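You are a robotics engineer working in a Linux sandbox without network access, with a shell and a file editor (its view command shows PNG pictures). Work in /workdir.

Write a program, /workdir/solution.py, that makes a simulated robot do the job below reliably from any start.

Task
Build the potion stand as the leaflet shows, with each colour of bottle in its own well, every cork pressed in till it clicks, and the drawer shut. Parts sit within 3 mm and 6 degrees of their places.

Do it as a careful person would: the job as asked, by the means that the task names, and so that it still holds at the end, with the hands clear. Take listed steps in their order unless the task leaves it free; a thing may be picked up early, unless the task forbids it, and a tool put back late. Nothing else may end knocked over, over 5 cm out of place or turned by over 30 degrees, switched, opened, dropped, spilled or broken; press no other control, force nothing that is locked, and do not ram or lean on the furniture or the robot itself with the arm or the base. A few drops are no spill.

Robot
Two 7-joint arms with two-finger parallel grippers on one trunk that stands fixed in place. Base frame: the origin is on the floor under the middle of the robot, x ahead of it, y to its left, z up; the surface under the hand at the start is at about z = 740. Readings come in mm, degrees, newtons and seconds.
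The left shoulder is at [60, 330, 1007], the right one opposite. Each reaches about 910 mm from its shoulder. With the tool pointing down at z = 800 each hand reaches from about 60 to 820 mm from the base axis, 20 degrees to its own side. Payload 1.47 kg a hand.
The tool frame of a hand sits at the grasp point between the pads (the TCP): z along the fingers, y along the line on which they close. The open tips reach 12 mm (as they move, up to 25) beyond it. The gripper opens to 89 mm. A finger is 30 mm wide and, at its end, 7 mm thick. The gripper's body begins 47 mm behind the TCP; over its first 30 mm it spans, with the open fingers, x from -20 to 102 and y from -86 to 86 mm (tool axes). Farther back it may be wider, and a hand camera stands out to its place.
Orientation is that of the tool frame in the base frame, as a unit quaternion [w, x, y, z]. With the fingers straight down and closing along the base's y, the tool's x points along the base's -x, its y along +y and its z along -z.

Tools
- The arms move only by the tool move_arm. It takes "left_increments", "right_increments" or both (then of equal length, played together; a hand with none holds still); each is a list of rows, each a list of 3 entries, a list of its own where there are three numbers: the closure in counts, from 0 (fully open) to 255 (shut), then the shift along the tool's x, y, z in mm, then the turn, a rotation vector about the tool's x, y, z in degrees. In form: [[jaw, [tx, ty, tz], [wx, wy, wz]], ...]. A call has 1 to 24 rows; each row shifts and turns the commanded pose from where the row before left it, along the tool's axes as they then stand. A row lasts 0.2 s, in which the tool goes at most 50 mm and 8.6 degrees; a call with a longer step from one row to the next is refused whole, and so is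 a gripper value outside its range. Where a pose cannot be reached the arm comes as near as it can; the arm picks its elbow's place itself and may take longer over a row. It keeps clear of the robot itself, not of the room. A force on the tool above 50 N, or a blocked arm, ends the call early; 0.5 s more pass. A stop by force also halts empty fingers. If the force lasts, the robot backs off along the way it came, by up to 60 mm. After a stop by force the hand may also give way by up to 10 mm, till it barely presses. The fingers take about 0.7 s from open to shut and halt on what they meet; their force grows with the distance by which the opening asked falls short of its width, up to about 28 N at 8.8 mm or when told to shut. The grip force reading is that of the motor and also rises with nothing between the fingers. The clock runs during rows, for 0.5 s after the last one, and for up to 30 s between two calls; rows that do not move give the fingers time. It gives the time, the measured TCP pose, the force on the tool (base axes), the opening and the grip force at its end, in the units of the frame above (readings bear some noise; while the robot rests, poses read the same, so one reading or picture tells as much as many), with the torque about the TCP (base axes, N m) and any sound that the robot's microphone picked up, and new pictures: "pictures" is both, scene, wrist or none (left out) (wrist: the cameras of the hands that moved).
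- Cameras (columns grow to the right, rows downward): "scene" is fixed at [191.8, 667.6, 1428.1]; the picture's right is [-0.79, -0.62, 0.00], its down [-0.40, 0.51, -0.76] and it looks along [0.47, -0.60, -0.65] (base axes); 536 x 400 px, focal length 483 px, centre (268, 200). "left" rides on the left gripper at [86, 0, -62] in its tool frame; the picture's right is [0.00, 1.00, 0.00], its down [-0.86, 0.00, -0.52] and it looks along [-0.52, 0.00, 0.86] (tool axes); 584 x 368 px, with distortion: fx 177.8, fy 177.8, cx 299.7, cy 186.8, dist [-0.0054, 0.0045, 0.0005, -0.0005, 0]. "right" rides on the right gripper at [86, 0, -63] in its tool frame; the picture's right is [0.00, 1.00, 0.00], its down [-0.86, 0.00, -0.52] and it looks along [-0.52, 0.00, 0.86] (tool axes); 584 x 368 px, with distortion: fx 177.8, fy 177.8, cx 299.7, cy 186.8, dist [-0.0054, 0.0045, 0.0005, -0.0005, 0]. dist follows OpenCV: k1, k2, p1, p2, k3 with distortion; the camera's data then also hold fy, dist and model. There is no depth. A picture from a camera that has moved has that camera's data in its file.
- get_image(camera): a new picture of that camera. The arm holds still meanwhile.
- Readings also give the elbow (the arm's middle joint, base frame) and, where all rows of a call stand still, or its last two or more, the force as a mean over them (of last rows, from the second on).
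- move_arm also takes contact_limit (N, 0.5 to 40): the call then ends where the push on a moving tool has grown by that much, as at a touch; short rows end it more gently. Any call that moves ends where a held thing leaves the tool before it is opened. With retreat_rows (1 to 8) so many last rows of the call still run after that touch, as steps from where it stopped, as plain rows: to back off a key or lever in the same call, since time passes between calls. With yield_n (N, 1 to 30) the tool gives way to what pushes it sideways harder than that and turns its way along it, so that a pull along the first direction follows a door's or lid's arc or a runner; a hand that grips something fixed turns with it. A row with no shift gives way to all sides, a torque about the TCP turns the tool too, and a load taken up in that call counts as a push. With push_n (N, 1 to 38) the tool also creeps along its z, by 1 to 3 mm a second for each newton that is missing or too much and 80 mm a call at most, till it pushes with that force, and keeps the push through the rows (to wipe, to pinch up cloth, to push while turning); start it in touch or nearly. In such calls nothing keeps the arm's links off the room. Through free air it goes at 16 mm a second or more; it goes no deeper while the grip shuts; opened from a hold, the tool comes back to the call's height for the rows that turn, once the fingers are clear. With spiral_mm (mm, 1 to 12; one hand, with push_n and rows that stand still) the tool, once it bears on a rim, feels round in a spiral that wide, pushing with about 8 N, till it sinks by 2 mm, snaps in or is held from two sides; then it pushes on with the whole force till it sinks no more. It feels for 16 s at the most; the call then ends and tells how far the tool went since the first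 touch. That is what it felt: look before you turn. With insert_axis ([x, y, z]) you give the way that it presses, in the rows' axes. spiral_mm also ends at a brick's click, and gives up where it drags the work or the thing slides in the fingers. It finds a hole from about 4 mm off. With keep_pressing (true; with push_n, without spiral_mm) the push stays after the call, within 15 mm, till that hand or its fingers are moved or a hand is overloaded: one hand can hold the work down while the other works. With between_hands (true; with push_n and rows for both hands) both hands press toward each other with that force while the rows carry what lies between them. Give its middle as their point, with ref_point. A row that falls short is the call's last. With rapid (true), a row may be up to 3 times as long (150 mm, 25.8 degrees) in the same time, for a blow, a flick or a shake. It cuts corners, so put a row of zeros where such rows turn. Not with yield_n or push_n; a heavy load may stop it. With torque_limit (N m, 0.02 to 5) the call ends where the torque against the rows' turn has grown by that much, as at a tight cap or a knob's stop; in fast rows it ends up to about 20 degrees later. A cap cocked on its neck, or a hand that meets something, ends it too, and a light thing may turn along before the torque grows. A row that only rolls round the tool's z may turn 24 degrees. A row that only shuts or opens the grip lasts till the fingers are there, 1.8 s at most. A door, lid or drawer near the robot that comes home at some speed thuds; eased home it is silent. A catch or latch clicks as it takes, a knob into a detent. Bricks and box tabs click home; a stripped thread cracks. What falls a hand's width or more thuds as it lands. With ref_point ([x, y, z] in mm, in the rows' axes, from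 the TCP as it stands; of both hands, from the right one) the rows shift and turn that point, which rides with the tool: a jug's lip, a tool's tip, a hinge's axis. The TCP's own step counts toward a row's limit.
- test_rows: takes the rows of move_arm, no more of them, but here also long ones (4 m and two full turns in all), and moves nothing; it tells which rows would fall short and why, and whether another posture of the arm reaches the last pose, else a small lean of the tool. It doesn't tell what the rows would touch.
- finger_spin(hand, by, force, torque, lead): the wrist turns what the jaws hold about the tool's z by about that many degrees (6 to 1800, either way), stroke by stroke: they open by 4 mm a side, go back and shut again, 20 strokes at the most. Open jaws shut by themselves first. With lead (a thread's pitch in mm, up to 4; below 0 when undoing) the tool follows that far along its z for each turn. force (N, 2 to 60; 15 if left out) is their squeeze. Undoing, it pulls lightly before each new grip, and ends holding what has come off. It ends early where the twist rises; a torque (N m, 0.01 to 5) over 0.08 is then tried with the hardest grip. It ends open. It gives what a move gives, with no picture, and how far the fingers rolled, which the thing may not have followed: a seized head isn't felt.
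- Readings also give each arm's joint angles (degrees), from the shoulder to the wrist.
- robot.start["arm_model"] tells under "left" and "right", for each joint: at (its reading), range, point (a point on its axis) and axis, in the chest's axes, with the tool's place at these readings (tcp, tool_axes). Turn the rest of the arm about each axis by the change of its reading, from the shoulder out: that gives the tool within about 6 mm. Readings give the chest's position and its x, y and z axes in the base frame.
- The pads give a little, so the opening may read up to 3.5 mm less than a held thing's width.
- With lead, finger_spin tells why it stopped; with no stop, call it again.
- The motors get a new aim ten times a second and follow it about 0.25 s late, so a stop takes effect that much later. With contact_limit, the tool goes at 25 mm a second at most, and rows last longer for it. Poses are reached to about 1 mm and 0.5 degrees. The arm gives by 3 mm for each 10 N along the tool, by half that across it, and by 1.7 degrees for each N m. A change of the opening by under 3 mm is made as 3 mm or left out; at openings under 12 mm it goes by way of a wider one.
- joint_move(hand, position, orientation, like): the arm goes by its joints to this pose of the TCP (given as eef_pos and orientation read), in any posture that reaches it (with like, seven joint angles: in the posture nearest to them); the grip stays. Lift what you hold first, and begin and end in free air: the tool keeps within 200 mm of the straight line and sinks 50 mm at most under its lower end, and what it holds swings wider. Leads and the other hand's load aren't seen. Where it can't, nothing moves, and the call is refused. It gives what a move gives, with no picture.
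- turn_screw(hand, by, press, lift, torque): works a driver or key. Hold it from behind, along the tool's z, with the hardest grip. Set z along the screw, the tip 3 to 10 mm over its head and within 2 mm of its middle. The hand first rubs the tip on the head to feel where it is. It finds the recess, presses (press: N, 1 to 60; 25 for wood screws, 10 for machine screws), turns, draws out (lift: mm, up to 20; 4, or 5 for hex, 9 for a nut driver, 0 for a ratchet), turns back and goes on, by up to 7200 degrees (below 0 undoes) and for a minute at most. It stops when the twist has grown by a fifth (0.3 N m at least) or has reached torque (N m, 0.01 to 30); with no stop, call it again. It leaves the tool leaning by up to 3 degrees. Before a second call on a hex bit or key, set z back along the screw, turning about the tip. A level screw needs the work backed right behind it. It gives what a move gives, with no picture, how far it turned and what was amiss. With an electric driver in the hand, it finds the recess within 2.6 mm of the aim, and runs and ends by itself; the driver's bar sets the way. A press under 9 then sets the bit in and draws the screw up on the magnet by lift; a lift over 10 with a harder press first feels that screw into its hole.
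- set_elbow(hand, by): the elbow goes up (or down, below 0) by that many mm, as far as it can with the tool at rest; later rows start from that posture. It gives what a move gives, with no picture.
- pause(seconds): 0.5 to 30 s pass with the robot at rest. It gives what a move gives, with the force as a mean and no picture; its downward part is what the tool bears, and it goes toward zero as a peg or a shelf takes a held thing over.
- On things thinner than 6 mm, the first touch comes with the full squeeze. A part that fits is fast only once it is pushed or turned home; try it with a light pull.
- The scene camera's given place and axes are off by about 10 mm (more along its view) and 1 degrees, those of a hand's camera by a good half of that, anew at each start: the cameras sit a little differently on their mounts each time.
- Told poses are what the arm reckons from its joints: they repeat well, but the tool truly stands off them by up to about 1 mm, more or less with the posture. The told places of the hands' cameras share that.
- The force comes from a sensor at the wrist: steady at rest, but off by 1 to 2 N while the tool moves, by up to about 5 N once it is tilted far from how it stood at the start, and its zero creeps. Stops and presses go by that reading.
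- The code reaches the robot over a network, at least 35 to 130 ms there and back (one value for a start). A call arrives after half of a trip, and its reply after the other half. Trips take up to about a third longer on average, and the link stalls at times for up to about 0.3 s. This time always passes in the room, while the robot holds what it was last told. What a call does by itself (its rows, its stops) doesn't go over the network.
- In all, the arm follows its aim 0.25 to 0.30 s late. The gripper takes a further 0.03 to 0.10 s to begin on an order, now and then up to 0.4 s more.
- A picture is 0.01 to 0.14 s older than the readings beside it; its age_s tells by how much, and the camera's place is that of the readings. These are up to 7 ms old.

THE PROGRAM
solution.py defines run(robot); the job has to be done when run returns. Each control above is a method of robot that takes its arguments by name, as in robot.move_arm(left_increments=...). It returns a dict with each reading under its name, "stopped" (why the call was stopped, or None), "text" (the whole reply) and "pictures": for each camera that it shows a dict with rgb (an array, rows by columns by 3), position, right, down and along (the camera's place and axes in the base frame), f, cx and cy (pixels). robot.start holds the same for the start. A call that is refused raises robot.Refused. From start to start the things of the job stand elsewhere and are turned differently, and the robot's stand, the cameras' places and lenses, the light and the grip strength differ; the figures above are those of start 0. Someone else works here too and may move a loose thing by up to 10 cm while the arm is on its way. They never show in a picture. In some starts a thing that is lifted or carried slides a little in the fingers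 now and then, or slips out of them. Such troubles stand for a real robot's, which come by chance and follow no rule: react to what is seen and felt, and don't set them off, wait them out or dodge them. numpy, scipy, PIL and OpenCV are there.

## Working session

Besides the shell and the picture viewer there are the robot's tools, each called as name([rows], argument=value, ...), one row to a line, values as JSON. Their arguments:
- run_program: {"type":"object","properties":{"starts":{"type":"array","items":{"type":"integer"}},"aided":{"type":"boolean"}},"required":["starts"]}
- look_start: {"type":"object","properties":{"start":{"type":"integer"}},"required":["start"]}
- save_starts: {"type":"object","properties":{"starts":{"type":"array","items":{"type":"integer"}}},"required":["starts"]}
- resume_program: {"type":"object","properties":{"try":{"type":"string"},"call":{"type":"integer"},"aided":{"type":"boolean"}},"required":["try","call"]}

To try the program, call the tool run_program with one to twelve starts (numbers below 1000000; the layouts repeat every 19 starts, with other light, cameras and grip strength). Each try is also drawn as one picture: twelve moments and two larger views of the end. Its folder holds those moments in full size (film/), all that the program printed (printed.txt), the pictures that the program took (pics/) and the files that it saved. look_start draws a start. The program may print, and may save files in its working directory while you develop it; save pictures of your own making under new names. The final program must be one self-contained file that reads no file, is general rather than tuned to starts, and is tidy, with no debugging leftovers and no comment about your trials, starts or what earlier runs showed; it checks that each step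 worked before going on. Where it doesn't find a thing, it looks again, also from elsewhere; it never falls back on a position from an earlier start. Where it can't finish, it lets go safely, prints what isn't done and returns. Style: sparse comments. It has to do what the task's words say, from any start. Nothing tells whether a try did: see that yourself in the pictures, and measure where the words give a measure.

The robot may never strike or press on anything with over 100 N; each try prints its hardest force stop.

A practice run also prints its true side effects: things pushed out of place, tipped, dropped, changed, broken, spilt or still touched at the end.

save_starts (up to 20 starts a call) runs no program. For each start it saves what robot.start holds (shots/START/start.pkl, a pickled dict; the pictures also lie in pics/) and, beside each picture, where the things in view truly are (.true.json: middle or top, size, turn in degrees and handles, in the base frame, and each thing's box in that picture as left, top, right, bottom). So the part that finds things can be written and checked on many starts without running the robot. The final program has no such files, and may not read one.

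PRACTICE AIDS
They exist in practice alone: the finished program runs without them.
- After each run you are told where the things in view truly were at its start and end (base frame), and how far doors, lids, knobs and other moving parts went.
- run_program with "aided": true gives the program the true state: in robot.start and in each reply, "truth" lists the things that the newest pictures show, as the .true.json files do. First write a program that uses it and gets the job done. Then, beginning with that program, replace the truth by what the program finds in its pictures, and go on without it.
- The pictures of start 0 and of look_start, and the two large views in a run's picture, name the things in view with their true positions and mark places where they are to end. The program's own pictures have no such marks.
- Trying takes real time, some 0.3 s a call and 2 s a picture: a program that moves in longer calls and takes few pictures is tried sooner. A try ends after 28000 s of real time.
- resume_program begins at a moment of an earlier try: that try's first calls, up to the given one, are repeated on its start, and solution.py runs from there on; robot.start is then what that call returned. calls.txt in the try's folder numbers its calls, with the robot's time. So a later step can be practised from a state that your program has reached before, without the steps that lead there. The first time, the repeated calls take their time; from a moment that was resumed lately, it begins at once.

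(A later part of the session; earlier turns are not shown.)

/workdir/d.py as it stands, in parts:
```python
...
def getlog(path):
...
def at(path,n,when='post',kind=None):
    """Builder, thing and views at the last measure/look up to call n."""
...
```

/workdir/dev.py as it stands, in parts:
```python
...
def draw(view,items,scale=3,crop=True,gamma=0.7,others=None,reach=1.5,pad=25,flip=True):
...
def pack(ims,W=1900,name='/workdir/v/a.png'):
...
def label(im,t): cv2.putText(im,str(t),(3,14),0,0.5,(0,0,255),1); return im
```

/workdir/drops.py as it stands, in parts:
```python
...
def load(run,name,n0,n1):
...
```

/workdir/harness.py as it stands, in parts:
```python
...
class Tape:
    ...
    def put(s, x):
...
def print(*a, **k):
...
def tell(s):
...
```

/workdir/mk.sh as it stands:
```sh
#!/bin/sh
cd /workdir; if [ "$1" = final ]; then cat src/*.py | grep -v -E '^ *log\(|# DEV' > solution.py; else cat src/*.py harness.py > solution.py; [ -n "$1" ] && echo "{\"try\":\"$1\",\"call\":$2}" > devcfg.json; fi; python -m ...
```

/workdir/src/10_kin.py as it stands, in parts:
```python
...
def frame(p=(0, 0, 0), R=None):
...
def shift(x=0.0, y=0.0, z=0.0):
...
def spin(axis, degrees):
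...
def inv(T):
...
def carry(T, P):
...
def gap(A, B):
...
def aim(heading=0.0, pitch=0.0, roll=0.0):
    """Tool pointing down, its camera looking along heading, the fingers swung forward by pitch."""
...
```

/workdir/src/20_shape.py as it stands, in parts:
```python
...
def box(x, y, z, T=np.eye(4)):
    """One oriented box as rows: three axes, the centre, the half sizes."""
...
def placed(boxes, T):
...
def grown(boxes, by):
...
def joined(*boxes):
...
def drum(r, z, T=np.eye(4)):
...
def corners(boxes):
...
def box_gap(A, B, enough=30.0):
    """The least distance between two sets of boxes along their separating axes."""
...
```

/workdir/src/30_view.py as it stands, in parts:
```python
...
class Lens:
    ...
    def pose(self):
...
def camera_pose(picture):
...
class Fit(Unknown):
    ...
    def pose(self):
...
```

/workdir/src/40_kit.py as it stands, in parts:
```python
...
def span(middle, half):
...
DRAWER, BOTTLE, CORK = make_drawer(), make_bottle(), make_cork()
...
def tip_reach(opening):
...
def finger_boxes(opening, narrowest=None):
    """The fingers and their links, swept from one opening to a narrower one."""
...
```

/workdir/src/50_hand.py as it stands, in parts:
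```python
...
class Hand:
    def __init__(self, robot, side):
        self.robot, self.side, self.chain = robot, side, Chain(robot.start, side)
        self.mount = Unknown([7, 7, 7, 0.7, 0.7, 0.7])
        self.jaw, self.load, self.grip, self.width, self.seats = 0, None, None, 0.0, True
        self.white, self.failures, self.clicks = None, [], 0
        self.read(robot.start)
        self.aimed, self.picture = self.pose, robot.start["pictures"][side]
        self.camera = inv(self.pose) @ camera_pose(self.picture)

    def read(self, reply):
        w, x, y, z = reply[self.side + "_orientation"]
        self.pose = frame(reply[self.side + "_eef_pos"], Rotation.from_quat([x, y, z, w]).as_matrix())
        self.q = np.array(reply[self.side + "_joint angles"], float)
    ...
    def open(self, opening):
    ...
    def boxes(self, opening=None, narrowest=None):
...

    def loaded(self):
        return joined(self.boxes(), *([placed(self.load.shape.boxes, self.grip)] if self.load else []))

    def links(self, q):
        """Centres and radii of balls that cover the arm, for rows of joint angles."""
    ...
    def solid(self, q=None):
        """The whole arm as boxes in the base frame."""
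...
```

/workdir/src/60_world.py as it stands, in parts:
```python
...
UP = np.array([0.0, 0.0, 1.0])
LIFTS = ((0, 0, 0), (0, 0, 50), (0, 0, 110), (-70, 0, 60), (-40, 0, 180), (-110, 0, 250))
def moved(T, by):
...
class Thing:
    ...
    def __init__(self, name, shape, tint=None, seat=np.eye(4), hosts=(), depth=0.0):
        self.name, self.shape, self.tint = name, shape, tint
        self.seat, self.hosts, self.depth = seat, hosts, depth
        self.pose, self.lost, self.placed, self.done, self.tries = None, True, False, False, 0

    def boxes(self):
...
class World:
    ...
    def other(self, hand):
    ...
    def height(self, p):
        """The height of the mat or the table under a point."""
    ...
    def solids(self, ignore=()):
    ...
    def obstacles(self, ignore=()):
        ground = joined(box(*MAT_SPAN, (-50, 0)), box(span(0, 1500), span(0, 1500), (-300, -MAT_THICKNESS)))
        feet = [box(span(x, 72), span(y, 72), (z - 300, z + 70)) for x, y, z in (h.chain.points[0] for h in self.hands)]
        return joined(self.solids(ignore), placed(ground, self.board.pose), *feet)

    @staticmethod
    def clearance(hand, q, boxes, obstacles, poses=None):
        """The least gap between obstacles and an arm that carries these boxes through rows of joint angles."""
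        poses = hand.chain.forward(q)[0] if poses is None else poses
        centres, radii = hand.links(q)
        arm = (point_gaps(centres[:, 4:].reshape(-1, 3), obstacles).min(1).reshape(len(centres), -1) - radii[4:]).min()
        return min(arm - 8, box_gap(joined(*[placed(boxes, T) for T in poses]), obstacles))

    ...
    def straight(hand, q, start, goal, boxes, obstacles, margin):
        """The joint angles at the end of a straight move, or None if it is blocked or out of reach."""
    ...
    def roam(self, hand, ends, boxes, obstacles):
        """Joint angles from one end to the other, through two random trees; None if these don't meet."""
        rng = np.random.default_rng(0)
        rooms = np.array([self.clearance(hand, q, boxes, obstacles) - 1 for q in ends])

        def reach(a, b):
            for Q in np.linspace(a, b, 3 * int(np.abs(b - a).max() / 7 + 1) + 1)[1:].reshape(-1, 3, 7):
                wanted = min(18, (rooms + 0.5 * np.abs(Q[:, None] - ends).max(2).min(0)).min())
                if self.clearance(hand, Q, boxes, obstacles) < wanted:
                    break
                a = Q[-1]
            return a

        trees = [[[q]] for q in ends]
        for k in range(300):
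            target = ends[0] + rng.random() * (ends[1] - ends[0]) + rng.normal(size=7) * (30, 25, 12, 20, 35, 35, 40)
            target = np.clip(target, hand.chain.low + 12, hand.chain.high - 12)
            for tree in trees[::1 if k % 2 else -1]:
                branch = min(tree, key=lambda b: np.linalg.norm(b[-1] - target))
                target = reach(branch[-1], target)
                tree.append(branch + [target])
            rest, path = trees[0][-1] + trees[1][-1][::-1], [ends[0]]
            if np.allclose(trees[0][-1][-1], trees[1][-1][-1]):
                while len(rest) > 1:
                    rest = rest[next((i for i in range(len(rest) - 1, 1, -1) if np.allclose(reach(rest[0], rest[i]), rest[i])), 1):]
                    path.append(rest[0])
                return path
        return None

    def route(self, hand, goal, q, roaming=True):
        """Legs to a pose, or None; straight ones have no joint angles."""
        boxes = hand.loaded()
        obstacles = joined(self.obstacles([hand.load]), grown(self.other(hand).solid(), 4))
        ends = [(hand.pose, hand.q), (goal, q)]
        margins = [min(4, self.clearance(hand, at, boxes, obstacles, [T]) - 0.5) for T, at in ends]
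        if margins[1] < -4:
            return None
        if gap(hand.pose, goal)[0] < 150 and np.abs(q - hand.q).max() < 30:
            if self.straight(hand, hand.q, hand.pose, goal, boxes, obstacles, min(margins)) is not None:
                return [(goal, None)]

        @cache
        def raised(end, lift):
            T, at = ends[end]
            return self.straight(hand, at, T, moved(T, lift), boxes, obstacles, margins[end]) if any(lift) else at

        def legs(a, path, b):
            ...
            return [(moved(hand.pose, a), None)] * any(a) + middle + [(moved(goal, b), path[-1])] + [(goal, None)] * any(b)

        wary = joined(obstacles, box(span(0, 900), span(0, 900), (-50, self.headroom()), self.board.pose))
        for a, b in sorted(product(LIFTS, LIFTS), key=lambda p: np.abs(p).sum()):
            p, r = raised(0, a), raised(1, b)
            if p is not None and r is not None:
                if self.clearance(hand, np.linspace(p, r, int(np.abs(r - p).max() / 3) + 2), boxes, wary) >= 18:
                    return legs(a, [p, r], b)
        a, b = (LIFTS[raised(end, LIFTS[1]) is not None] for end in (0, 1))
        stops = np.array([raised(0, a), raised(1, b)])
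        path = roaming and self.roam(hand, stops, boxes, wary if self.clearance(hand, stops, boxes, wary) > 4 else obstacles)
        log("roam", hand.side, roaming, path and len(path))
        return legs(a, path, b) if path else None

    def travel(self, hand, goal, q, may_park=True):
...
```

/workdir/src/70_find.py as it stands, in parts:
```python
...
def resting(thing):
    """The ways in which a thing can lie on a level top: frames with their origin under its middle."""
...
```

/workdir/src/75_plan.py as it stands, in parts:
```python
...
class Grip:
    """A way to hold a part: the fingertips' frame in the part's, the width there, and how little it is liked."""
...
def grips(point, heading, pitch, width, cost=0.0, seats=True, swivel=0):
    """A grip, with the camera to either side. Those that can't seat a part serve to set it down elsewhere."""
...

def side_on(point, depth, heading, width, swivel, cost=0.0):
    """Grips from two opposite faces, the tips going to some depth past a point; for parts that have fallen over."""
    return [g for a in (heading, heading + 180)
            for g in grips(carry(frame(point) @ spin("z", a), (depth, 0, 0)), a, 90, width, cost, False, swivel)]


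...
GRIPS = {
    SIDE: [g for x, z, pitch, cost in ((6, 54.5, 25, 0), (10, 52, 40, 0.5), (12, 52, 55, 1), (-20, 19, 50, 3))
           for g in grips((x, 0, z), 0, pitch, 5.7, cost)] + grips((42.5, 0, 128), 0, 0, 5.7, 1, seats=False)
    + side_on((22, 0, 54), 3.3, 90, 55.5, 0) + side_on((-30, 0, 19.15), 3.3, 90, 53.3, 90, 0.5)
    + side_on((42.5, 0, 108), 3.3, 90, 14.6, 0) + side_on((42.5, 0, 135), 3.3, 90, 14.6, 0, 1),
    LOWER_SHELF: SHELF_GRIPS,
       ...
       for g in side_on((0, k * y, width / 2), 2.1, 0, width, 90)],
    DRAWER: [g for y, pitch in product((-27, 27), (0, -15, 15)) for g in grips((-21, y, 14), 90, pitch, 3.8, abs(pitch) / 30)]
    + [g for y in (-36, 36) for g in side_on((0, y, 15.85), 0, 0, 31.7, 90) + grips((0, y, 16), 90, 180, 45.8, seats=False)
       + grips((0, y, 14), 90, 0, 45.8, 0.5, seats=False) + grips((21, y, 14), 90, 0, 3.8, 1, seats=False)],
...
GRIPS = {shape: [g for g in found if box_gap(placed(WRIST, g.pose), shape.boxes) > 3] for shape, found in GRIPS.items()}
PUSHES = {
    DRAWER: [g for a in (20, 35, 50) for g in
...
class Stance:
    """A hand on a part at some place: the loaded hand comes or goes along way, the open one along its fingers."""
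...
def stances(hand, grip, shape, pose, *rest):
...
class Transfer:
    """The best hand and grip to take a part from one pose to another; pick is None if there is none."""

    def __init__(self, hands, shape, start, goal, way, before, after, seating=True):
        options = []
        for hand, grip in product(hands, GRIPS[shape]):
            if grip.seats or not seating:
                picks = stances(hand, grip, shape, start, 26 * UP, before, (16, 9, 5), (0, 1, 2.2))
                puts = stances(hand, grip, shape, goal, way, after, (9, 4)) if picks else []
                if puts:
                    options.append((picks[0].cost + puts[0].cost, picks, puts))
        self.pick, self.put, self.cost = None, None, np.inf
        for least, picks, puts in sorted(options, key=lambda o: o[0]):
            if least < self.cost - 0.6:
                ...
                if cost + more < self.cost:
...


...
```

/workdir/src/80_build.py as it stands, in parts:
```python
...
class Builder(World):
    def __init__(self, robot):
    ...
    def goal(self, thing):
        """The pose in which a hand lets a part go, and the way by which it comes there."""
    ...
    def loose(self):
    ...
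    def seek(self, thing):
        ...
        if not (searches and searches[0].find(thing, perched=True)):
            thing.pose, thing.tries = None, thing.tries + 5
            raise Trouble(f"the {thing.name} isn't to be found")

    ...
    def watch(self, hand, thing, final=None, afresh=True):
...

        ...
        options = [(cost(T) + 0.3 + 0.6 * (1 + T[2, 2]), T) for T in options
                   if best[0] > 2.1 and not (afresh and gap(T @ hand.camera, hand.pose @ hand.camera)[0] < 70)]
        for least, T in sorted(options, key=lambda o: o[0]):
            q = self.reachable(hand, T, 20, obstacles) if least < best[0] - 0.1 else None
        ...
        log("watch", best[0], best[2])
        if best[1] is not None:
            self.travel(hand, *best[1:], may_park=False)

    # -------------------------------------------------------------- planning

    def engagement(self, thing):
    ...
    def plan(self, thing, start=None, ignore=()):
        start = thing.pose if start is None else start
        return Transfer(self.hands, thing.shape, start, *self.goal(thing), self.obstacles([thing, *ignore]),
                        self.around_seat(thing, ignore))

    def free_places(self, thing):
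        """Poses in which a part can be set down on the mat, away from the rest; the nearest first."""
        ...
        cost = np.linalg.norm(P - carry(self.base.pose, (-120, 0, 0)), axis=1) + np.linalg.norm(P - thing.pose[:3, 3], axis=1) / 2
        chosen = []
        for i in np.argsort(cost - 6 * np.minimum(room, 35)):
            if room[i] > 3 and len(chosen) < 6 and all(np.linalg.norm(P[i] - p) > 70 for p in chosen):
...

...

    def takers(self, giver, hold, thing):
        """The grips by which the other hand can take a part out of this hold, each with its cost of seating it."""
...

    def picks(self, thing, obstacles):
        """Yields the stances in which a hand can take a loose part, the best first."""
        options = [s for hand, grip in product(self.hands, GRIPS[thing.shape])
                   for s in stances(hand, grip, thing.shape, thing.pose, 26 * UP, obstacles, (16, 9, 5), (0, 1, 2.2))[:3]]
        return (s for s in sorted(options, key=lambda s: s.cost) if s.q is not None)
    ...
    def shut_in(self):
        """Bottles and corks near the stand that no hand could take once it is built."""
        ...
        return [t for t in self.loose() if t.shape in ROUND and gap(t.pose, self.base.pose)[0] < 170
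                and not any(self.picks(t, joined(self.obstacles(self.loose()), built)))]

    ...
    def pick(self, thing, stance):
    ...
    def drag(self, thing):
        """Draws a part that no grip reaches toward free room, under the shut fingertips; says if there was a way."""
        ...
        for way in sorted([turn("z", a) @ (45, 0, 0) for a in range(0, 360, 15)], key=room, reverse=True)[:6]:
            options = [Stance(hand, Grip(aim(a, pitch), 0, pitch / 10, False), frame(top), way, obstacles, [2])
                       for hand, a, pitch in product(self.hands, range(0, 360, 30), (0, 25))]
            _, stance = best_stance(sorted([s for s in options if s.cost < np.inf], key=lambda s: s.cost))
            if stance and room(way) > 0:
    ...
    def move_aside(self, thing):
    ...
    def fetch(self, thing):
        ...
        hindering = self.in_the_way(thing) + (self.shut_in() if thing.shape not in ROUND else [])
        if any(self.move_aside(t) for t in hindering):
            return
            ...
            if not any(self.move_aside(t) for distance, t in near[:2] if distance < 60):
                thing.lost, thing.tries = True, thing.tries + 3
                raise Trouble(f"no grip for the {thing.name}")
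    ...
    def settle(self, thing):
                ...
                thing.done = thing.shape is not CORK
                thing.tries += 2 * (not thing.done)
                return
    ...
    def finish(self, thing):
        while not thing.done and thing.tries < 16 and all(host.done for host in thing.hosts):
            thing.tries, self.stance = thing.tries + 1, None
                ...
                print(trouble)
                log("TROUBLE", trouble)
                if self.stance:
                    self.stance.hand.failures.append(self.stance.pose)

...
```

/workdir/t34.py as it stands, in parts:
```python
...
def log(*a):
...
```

```bash
cd /workdir && cat > t57.py <<'EOF'
exec(open('/workdir/d.py').read())
ims=[]
for run,n in (('020_start0',497),('020_start0',697),('020_start7',429),('020_start7',593),('020_start7',610),('020_start7',634),('020_start7',661),('020_start8',753),('025_start9',283),('025_start1',646),('025_start1',671)):
    b,_,V=at(run,n); v=V[0]; h=getattr(b,getlog(run)[n][1]['camera'])
    th=min([t for t in b.corks if not t.lost and not t.placed],key=lambda t:np.linalg.norm(t.pose[:3,3]-h.pose[:3,3]))
    ims.append(label(draw(v,[(th.shape,th.pose)],scale=6,others=b.solids([th]),pad=18),f'{run[2:]} {n}'))
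    _bi.print(run,n,th.pose[:3,3],th.pose[:3,2],b.height(th.pose[:3,3]))
pack(ims,1500)
EOF
rm -f v/a.png; OMP_NUM_THREADS=1 python t57.py
```

```text
020_start0 497 [617.19 396.24 747.63] [ 0.03 -0.12  0.99] 739.8253022196795
020_start0 697 [622.82 393.92 744.66] [-0.39  0.92  0.01] 739.8253022196795
020_start7 429 [ 575.49 -194.94  753.25] [-0.7   0.71 -0.02] 745.8262201911833
020_start7 593 [ 575.81 -194.62  751.95] [-0.76  0.65  0.01] 745.8262201911833
020_start7 610 [ 576.   -194.75  752.8 ] [-0.71  0.71 -0.04] 745.8262201911833
020_start7 634 [ 576.29 -194.71  752.5 ] [-0.71  0.71 -0.  ] 745.8262201911833
020_start7 661 [ 576.54 -194.99  752.12] [-0.7   0.72  0.  ] 745.8262201911833
020_start8 753 [529.77 258.39 753.09] [-0.75  0.66 -0.04] 745.5337034626089
025_start9 283 [387.6   14.12 752.29] [-0.22 -0.97 -0.06] 745.5013363088727
025_start1 646 [480.78   3.26 752.93] [-1.    0.04 -0.02] 745.6304394356824
025_start1 671 [355.99 259.73 748.22] [-0.42  0.91 -0.04] 739.6304394356824
```

View /workdir/v/a.png

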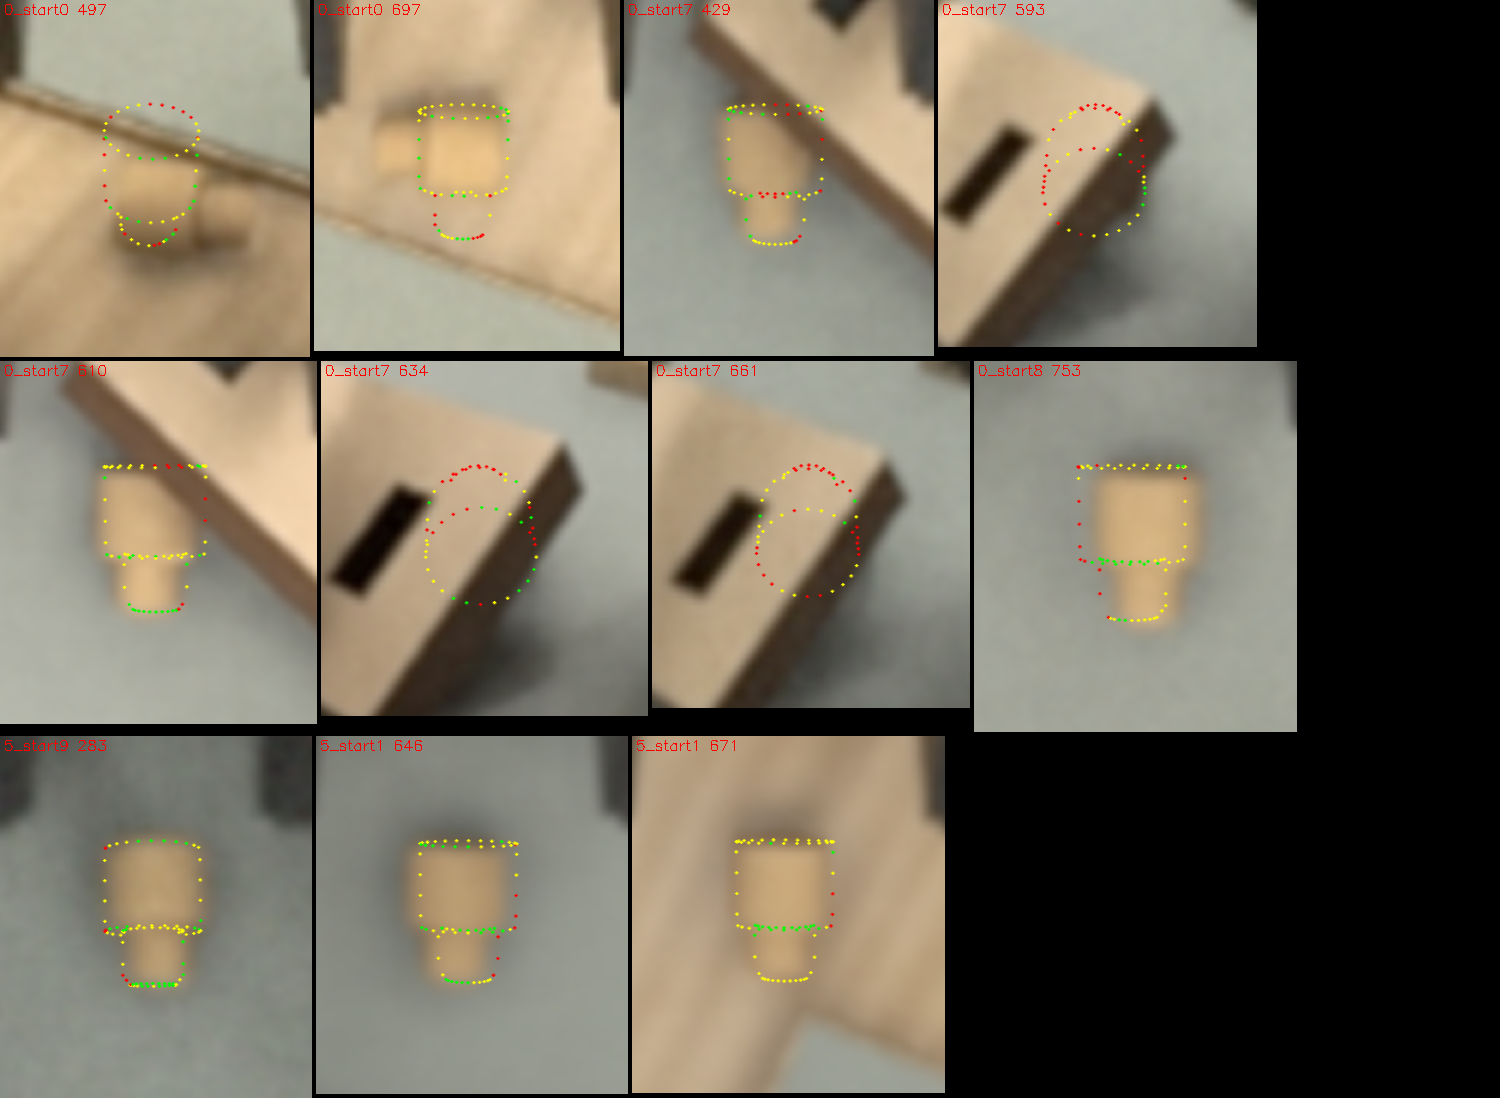

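```bash
cd /workdir && cp -r src /tmp/src_025 && python - <<'EOF'
import re
def sub(f,a,b,n=1):
    s=open(f).read(); assert s.count(a)>=1,(f,a); assert n==0 or s.count(a)==n,(f,a,s.count(a)); open(f,'w').write(s.replace(a,b))
H,W,P,B='src/50_hand.py','src/60_world.py','src/75_plan.py','src/80_build.py'
sub(H,'''        self.camera = inv(self.pose) @ camera_pose(self.picture)
''','''        self.camera = inv(self.pose) @ camera_pose(self.picture)
        x, y, z = self.chain.points[0]
        self.body = joined(box(span(x, 72), span(y, 72), (0, z + 70)), drum(150, (0, z + 150), shift(x, -y)),
                           box((-300, 30), span(0, 80), (0, z + 800)))
''')
sub(H,'''    def loaded(self):
        return joined(self.boxes(), *([placed(self.load.shape.boxes, self.grip)] if self.load else []))
''','''    def loaded(self, *poses):
        """The hand with its load; at the given poses also with the load slid down in the fingers."""
        holds = [self.grip] + [inv(T) @ shift(z=-25) @ T @ self.grip for T in poses] if self.load else []
        return joined(self.boxes(), *[placed(self.load.shape.boxes, hold) for hold in holds])
''')
sub(W,'''        feet = [box(span(x, 72), span(y, 72), (z - 300, z + 70)) for x, y, z in (h.chain.points[0] for h in self.hands)]
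        return joined(self.solids(ignore), placed(ground, self.board.pose), *feet)
''','''        return joined(self.solids(ignore), placed(ground, self.board.pose))
''')
sub(W,'''        centres, radii = hand.links(q)
        arm =''','''        (centres, radii), obstacles = hand.links(q), joined(obstacles, hand.body)
        arm =''')
sub(W,'''        rng = np.random.default_rng(0)
        rooms''','''        rng = np.random.default_rng(len(hand.failures))
        rooms''')
sub(W,'''        boxes = hand.loaded()
        obstacles = joined(self.obstacles([hand.load]), grown(self.other(hand).solid(), 4))
        ends = [(hand.pose, hand.q), (goal, q)]
        margins = [min(4, self.clearance(hand, at, boxes, obstacles, [T]) - 0.5) for T, at in ends]
''','''        firm, boxes = hand.loaded(), hand.loaded(hand.pose, goal)
        obstacles = joined(self.obstacles([hand.load]), grown(self.other(hand).solid(), 4))
        ends = [(hand.pose, hand.q), (goal, q)]
        margins = [min(4, self.clearance(hand, at, firm, obstacles, [T]) - 0.5) for T, at in ends]
''')
sub(W,'''            T, at = ends[end]
            return self.straight(hand, at, T, moved(T, lift), boxes, obstacles, margins[end]) if any(lift) else at
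''','''            (T, at), carried = ends[end], boxes if lift[0] else firm
            return self.straight(hand, at, T, moved(T, lift), carried, obstacles, margins[end]) if any(lift) else at
''')
sub(W,'''        a, b = (LIFTS[raised(end, LIFTS[1]) is not None] for end in (0, 1))
''','''        a, b = (LIFTS[bool(self.clearance(hand, at, boxes, wary) < 20 and raised(end, LIFTS[1]) is not None)]
                for end, (_, at) in enumerate(ends))
''')
# planning
sub(P,'''def side_on(''','''def askew(heading, pitch):
    """Grips on a lying cork from any side."""
    T, inset = shift(z=4) @ spin("x", heading), 4.1 if pitch else 5.6
    across = carry(inv(T), corners(CORK.boxes))[:, 1]
    tips = T @ shift(y=(across.min() + across.max()) / 2) @ aim(0, 90 - pitch) @ shift(15 - inset if pitch else 0, 0, inset)
    return [Grip(tips @ spin("z", a), np.ptp(across), 3 + pitch / 30, False) for a in (0, 180)]


def side_on(''')
sub(P,'''    DRAWER: [g for y, pitch in product((-27, 27), (0, -15, 15)) for g in grips((-21, y, 14), 90, pitch, 3.8, abs(pitch) / 30)]
''','''    DRAWER: [g for y, z, pitch in product((-25, 25), (7.5, 14), (0, -15, 15)) if z > 10 or not pitch
             for g in grips((-21, y, z), 90, pitch, 3.8, abs(pitch) / 30 + z / 4)]
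''')
sub(P,'''PUSHES = {''','''ASKEW = [g for heading, pitch in product(range(0, 360, 20), (0, 25, 45)) if pitch or heading < 180
         for g in askew(heading, pitch)]
PUSHES = {''')
sub(P,'''    def __init__(self, hands, shape, start, goal, way, before, after, seating=True):
        options = []
        for hand, grip in product(hands, GRIPS[shape]):
            if grip.seats or not seating:
                picks = stances(hand, grip, shape, start, 26 * UP, before, (16, 9, 5), (0, 1, 2.2))
                puts = stances(hand, grip, shape, goal, way, after, (9, 4)) if picks else []
                if puts:
                    options.append((picks[0].cost + puts[0].cost, picks, puts))
''','''    def __init__(self, holds, shape, start, goal, way, before, after):
        options = []
        for hand, grip in holds:
            picks = stances(hand, grip, shape, start, 26 * UP, before, (16, 9, 5), (0, 1, 2.2))
            puts = stances(hand, grip, shape, goal, way, after, (9, 4)) if picks else []
            if puts:
                options.append((picks[0].cost + puts[0].cost, picks, puts))
''')
sub(B,'''        return Transfer(self.hands, thing.shape, start, *self.goal(thing), self.obstacles([thing, *ignore]),
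''','''        holds = product(self.hands, [grip for grip in GRIPS[thing.shape] if grip.seats])
        return Transfer(holds, thing.shape, start, *self.goal(thing), self.obstacles([thing, *ignore]),
''')
s=open(B).read()
a=s.index('        chosen = []\n        for i in np.argsort(cost'); b=s.index('    def takers(')
s=s[:a]+'''        rest, places = resting(thing)[0], []
        if thing.shape is CORK and thing.pose[2, 2] < -0.7:
            rest = shift(z=13.5) @ spin("y", 125)
        turns = [spin("z", a) @ rest for a in range(0, 360, 360 if thing.shape is BOTTLE else 45)]
        for i in np.argsort(cost - 6 * np.minimum(room, 35)):
            if len(places) < 6 and all(np.linalg.norm(P[i] - poses[0][:3, 3]) > 70 for poses in places):
                poses = [moved(T, P[i] + 0.5 * UP) for T in turns]
                poses = [T for T in poses if box_gap(placed(thing.shape.boxes, T), solids) > 5]
                places += [poses] * bool(poses)
        return places

    def detour(self, thing):
        """A transfer to a place from which the part can be seated; None if there is none."""
        obstacles = self.obstacles([thing])
        holds = list(dict.fromkeys((s.hand, s.grip) for s in islice(self.picks(thing, obstacles), 40)))
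        for poses in self.free_places(thing) if holds else ():
            options = []
            for pose in poses:
                there = Transfer(holds, thing.shape, thing.pose, pose, 30 * UP, obstacles, obstacles)
                if there.pick:
                    options.append((there.cost + min(20, self.plan(thing, pose).cost), there))
            if options:
                return min(options, key=lambda o: o[0])[1]
        return None

'''+s[b:]
open(B,'w').write(s)
sub(B,'''        options = [s for hand, grip in product(self.hands, GRIPS[thing.shape])
                   for s in stances(hand, grip, thing.shape, thing.pose, 26''','''        lying = thing.shape is CORK and abs(thing.pose[2, 2]) < 0.7
        options = [s for hand, grip in product(self.hands, GRIPS[thing.shape] + ASKEW * lying)
                   for s in stances(hand, grip, thing.shape, thing.pose, 26''')
sub(B,'''lying = thing.shape is CORK and abs(thing.pose[2, 2]) < 0.7''','''lying = bool(thing.shape is CORK and abs(thing.pose[2, 2]) < 0.7)''')
sub(B,'''                and not any(self.picks(t, joined(self.obstacles(self.loose()), built)))]''','''                and not any(self.picks(t, joined(self.obstacles(self.loose()), grown(built, 5))))]''')
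sub(B,'''            options = [Stance(hand, Grip(aim(a, pitch), 0, pitch / 10, False), frame(top), way, obstacles, [2])
                       for hand, a, pitch in product(self.hands, range(0, 360, 30), (0, 25))]
''','''            options = [Stance(hand, touch, frame(top), way, obstacles, [2]) for hand, touch in product(self.hands, TOUCHES)]
''')
sub(P,'''PUSHES = {''','''TOUCHES = [Grip(aim(heading, pitch) @ shift(x=-edge) @ spin("z", a), 0, pitch / 15, False)
           for heading, pitch in product(range(0, 360, 20), (0, 25, 45, 60))
           for a, edge in (((0, 15), (180, 15), (90, 7), (270, 7)) if pitch else [(0, 0)])]
PUSHES = {''')
sub(B,'''        if any(self.move_aside(t) for t in hindering):''','''        if any(self.move_aside(t) or (t.shape is CORK and self.drag(t)) for t in hindering):''')
sub(B,'''                   if best[0] > 2.1 and not (afresh and gap(T @ hand.camera, hand.pose @ hand.camera)[0] < 70)]''',
'''                   if best[0] > 2.1 and not (afresh and gap(T @ hand.camera, hand.pose @ hand.camera)[0] < 70)
                   and not any(max(gap(T, failed)) < 25 for failed in hand.failures)]''')
sub(B,'''        if best[1] is not None:
            self.travel(hand, *best[1:], may_park=False)
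''','''        if best[1] is not None:
            hand.failures.append(best[1])
            self.travel(hand, *best[1:], may_park=False)
            hand.failures.pop()
''')
EOF
cat > t55.py <<'EOF'
exec(open('/workdir/d.py').read())
for g in ASKEW[:12:2]:
    P=corners(placed(finger_boxes(g.width),g.pose)); _bi.print(round(g.width,1),g.pose[:3,2],'lowest',P[:,0].max().round(1))
for n in (108,150,817):
    b,_,V=at('025_start14',n)
    for h in b.hands: h.load=None
    c=min(b.corks,key=lambda c:np.linalg.norm(c.pose[:3,3]-(702,160,755))); c.lost=False
    o=b.obstacles([c])
    t=time.time(); P=list(b.picks(c,o)); _bi.print(n,'picks',[tell(s) for s in P][:8],len(P),round(time.time()-t,1))
    t=time.time();_bi.print('shut in',[x.name for x in b.shut_in()],round(time.time()-t,1))
    t=time.time();d=b.detour(c); _bi.print(d and (tell(d.pick),tell(d.put),d.put.at[:3,3]),round(time.time()-t,1))
t=time.time()
try: _bi.print(b.drag(c))
except BaseException as e: _bi.print(repr(e))
_bi.print(time.time()-t)
b,_,V=at('025_start9',380); 
_bi.print([len(p) for p in b.free_places(b.drawer)])
p=b.plan(b.drawer); _bi.print(tell(p.pick),tell(p.put),carry(p.pick.grip.pose,(0,0,tip_reach(3.8))))
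EOF
OMP_NUM_THREADS=1 python t55.py
```

```text
14.0 [ 1.  0. -0.] lowest 5.6
14.0 [ 0.91  0.   -0.42] lowest 5.6
14.0 [ 0.71  0.   -0.71] lowest 6.0
17.8 [ 1.  0. -0.] lowest 5.6
17.8 [ 0.91  0.14 -0.4 ] lowest 5.6
17.8 [ 0.71  0.24 -0.66] lowest 6.0
108 picks ['l tilt0 az-179 cam0.0 room1.1 +16', 'l tilt45 az41 cam0.7 room1.6 +9', 'l tilt45 az21 cam0.7 room2.0 +5', 'r tilt45 az41 cam0.7 room1.6 +9', 'r tilt45 az21 cam0.7 room2.0 +5', 'r tilt45 az61 cam0.7 room2.0 +5', 'l tilt45 az61 cam0.7 room2.0 +5'] 7 0.9
shut in ['cork of the pink bottle', 'cork of the green bottle'] 2.7
('l tilt0 az-179 cam0.0 room1.1 +16', 'l tilt0 az175 cam0.0 room1.9 +9', array([521.01, -57.7 , 754.36])) 2.4
150 picks [] 0 0.5
shut in ['cork of the pink bottle', 'cork of the green bottle'] 2.8
None 0.6
817 picks [] 0 0.7
shut in ['cork of the blue bottle'] 1.0
None 0.8
drag cork of the blue bottle l tilt45 az-80 cam0.0 room2.4 +2 [700.8 160.4 762.3] [-31.8  31.8   0. ] 8.94
AttributeError("type object 'R' has no attribute 'move_arm'")
0.870581865310669
[2, 4, 1, 2, 2, 3]
r tilt0 az-161 cam0.0 room7.0 +16 r tilt0 az-70 cam0.0 room2.1 +9 [-21.  -25.    7.5]
```

```bash
cd /workdir && python - <<'EOF'
def sub(f,a,b,n=1):
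    s=open(f).read(); assert s.count(a)>=1,(f,a); assert n==0 or s.count(a)==n,(f,a,s.count(a)); open(f,'w').write(s.replace(a,b))
H,W,P,B='src/50_hand.py','src/60_world.py','src/75_plan.py','src/80_build.py'
sub(P,'''def askew(heading, pitch):
    """Grips on a lying cork from any side."""
    T, inset = shift(z=4) @ spin("x", heading), 4.1 if pitch else 5.6
''','''def askew(heading, pitch, aside, depth):
    """Grips on a lying cork from any side; it is held aside of the pads' middle, at some depth."""
    T = shift(z=4) @ spin("x", heading)
''')
sub(P,'''shift(15 - inset if pitch else 0, 0, inset)''','''shift(aside, 0, depth)''')
sub(P,'''ASKEW = [g for heading, pitch in product(range(0, 360, 20), (0, 25, 45)) if pitch or heading < 180
         for g in askew(heading, pitch)]''','''ASKEW = [g for heading, hold in product(range(0, 360, 20), ((0, 8, 5.6), (25, 10.9, 4.1), (45, 11.2, 3.9)))
         for g in askew(heading, *hold)]''')
sub(B,'''        if any(self.move_aside(t) or (t.shape is CORK and self.drag(t)) for t in hindering):
            return
''','''        for other in hindering:
            if other.moves < 3 and (self.move_aside(other) or (other.shape is CORK and self.drag(other))):
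                other.moves += 1
                return
''')
sub(W,'''        self.pose, self.lost, self.placed, self.done, self.tries = None, True, False, False, 0
''','''        self.pose, self.lost, self.placed, self.done = None, True, False, False
        self.tries = self.moves = 0
''')
sub(B,"thing.tries < 16","thing.tries < 30")
sub(B,'''                log("TROUBLE", trouble)
''','''                log("TROUBLE", trouble)
                thing.tries += 1
''')
sub(B,"thing.tries + 5","thing.tries + 9")
sub(B,"thing.tries + 3","thing.tries + 6")
sub(B,"thing.tries += 2 * (not thing.done)","thing.tries += 4 * (not thing.done)")
EOF
OMP_NUM_THREADS=1 python t55.py | tail -n +7; ./mk.sh
```

```text
108 picks ['l tilt0 az-139 cam0.0 room2.0 +5', 'l tilt45 az41 cam0.7 room1.7 +9', 'l tilt45 az21 cam0.7 room2.0 +5', 'r tilt45 az41 cam0.7 room1.7 +9', 'r tilt45 az21 cam0.7 room2.0 +5', 'r tilt45 az61 cam0.7 room2.2 +5', 'l tilt45 az61 cam0.7 room2.2 +5'] 7 1.0
shut in ['cork of the pink bottle'] 3.4
('l tilt0 az-139 cam0.0 room2.0 +5', 'l tilt0 az170 cam0.0 room1.9 +9', array([519.45, -58.34, 754.36])) 3.0
150 picks [] 0 0.6
shut in ['cork of the pink bottle'] 2.6
None 0.6
817 picks [] 0 0.8
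shut in ['cork of the blue bottle'] 1.2
None 0.8
drag cork of the blue bottle l tilt45 az-80 cam0.0 room2.4 +2 [700.8 160.4 762.3] [-31.8  31.8   0. ] 8.94
AttributeError("type object 'R' has no attribute 'move_arm'")
0.8856461048126221
[2, 4, 1, 2, 2, 3]
r tilt0 az-161 cam0.0 room7.0 +16 r tilt0 az-70 cam0.0 room2.1 +9 [-21.  -25.    7.5]
```

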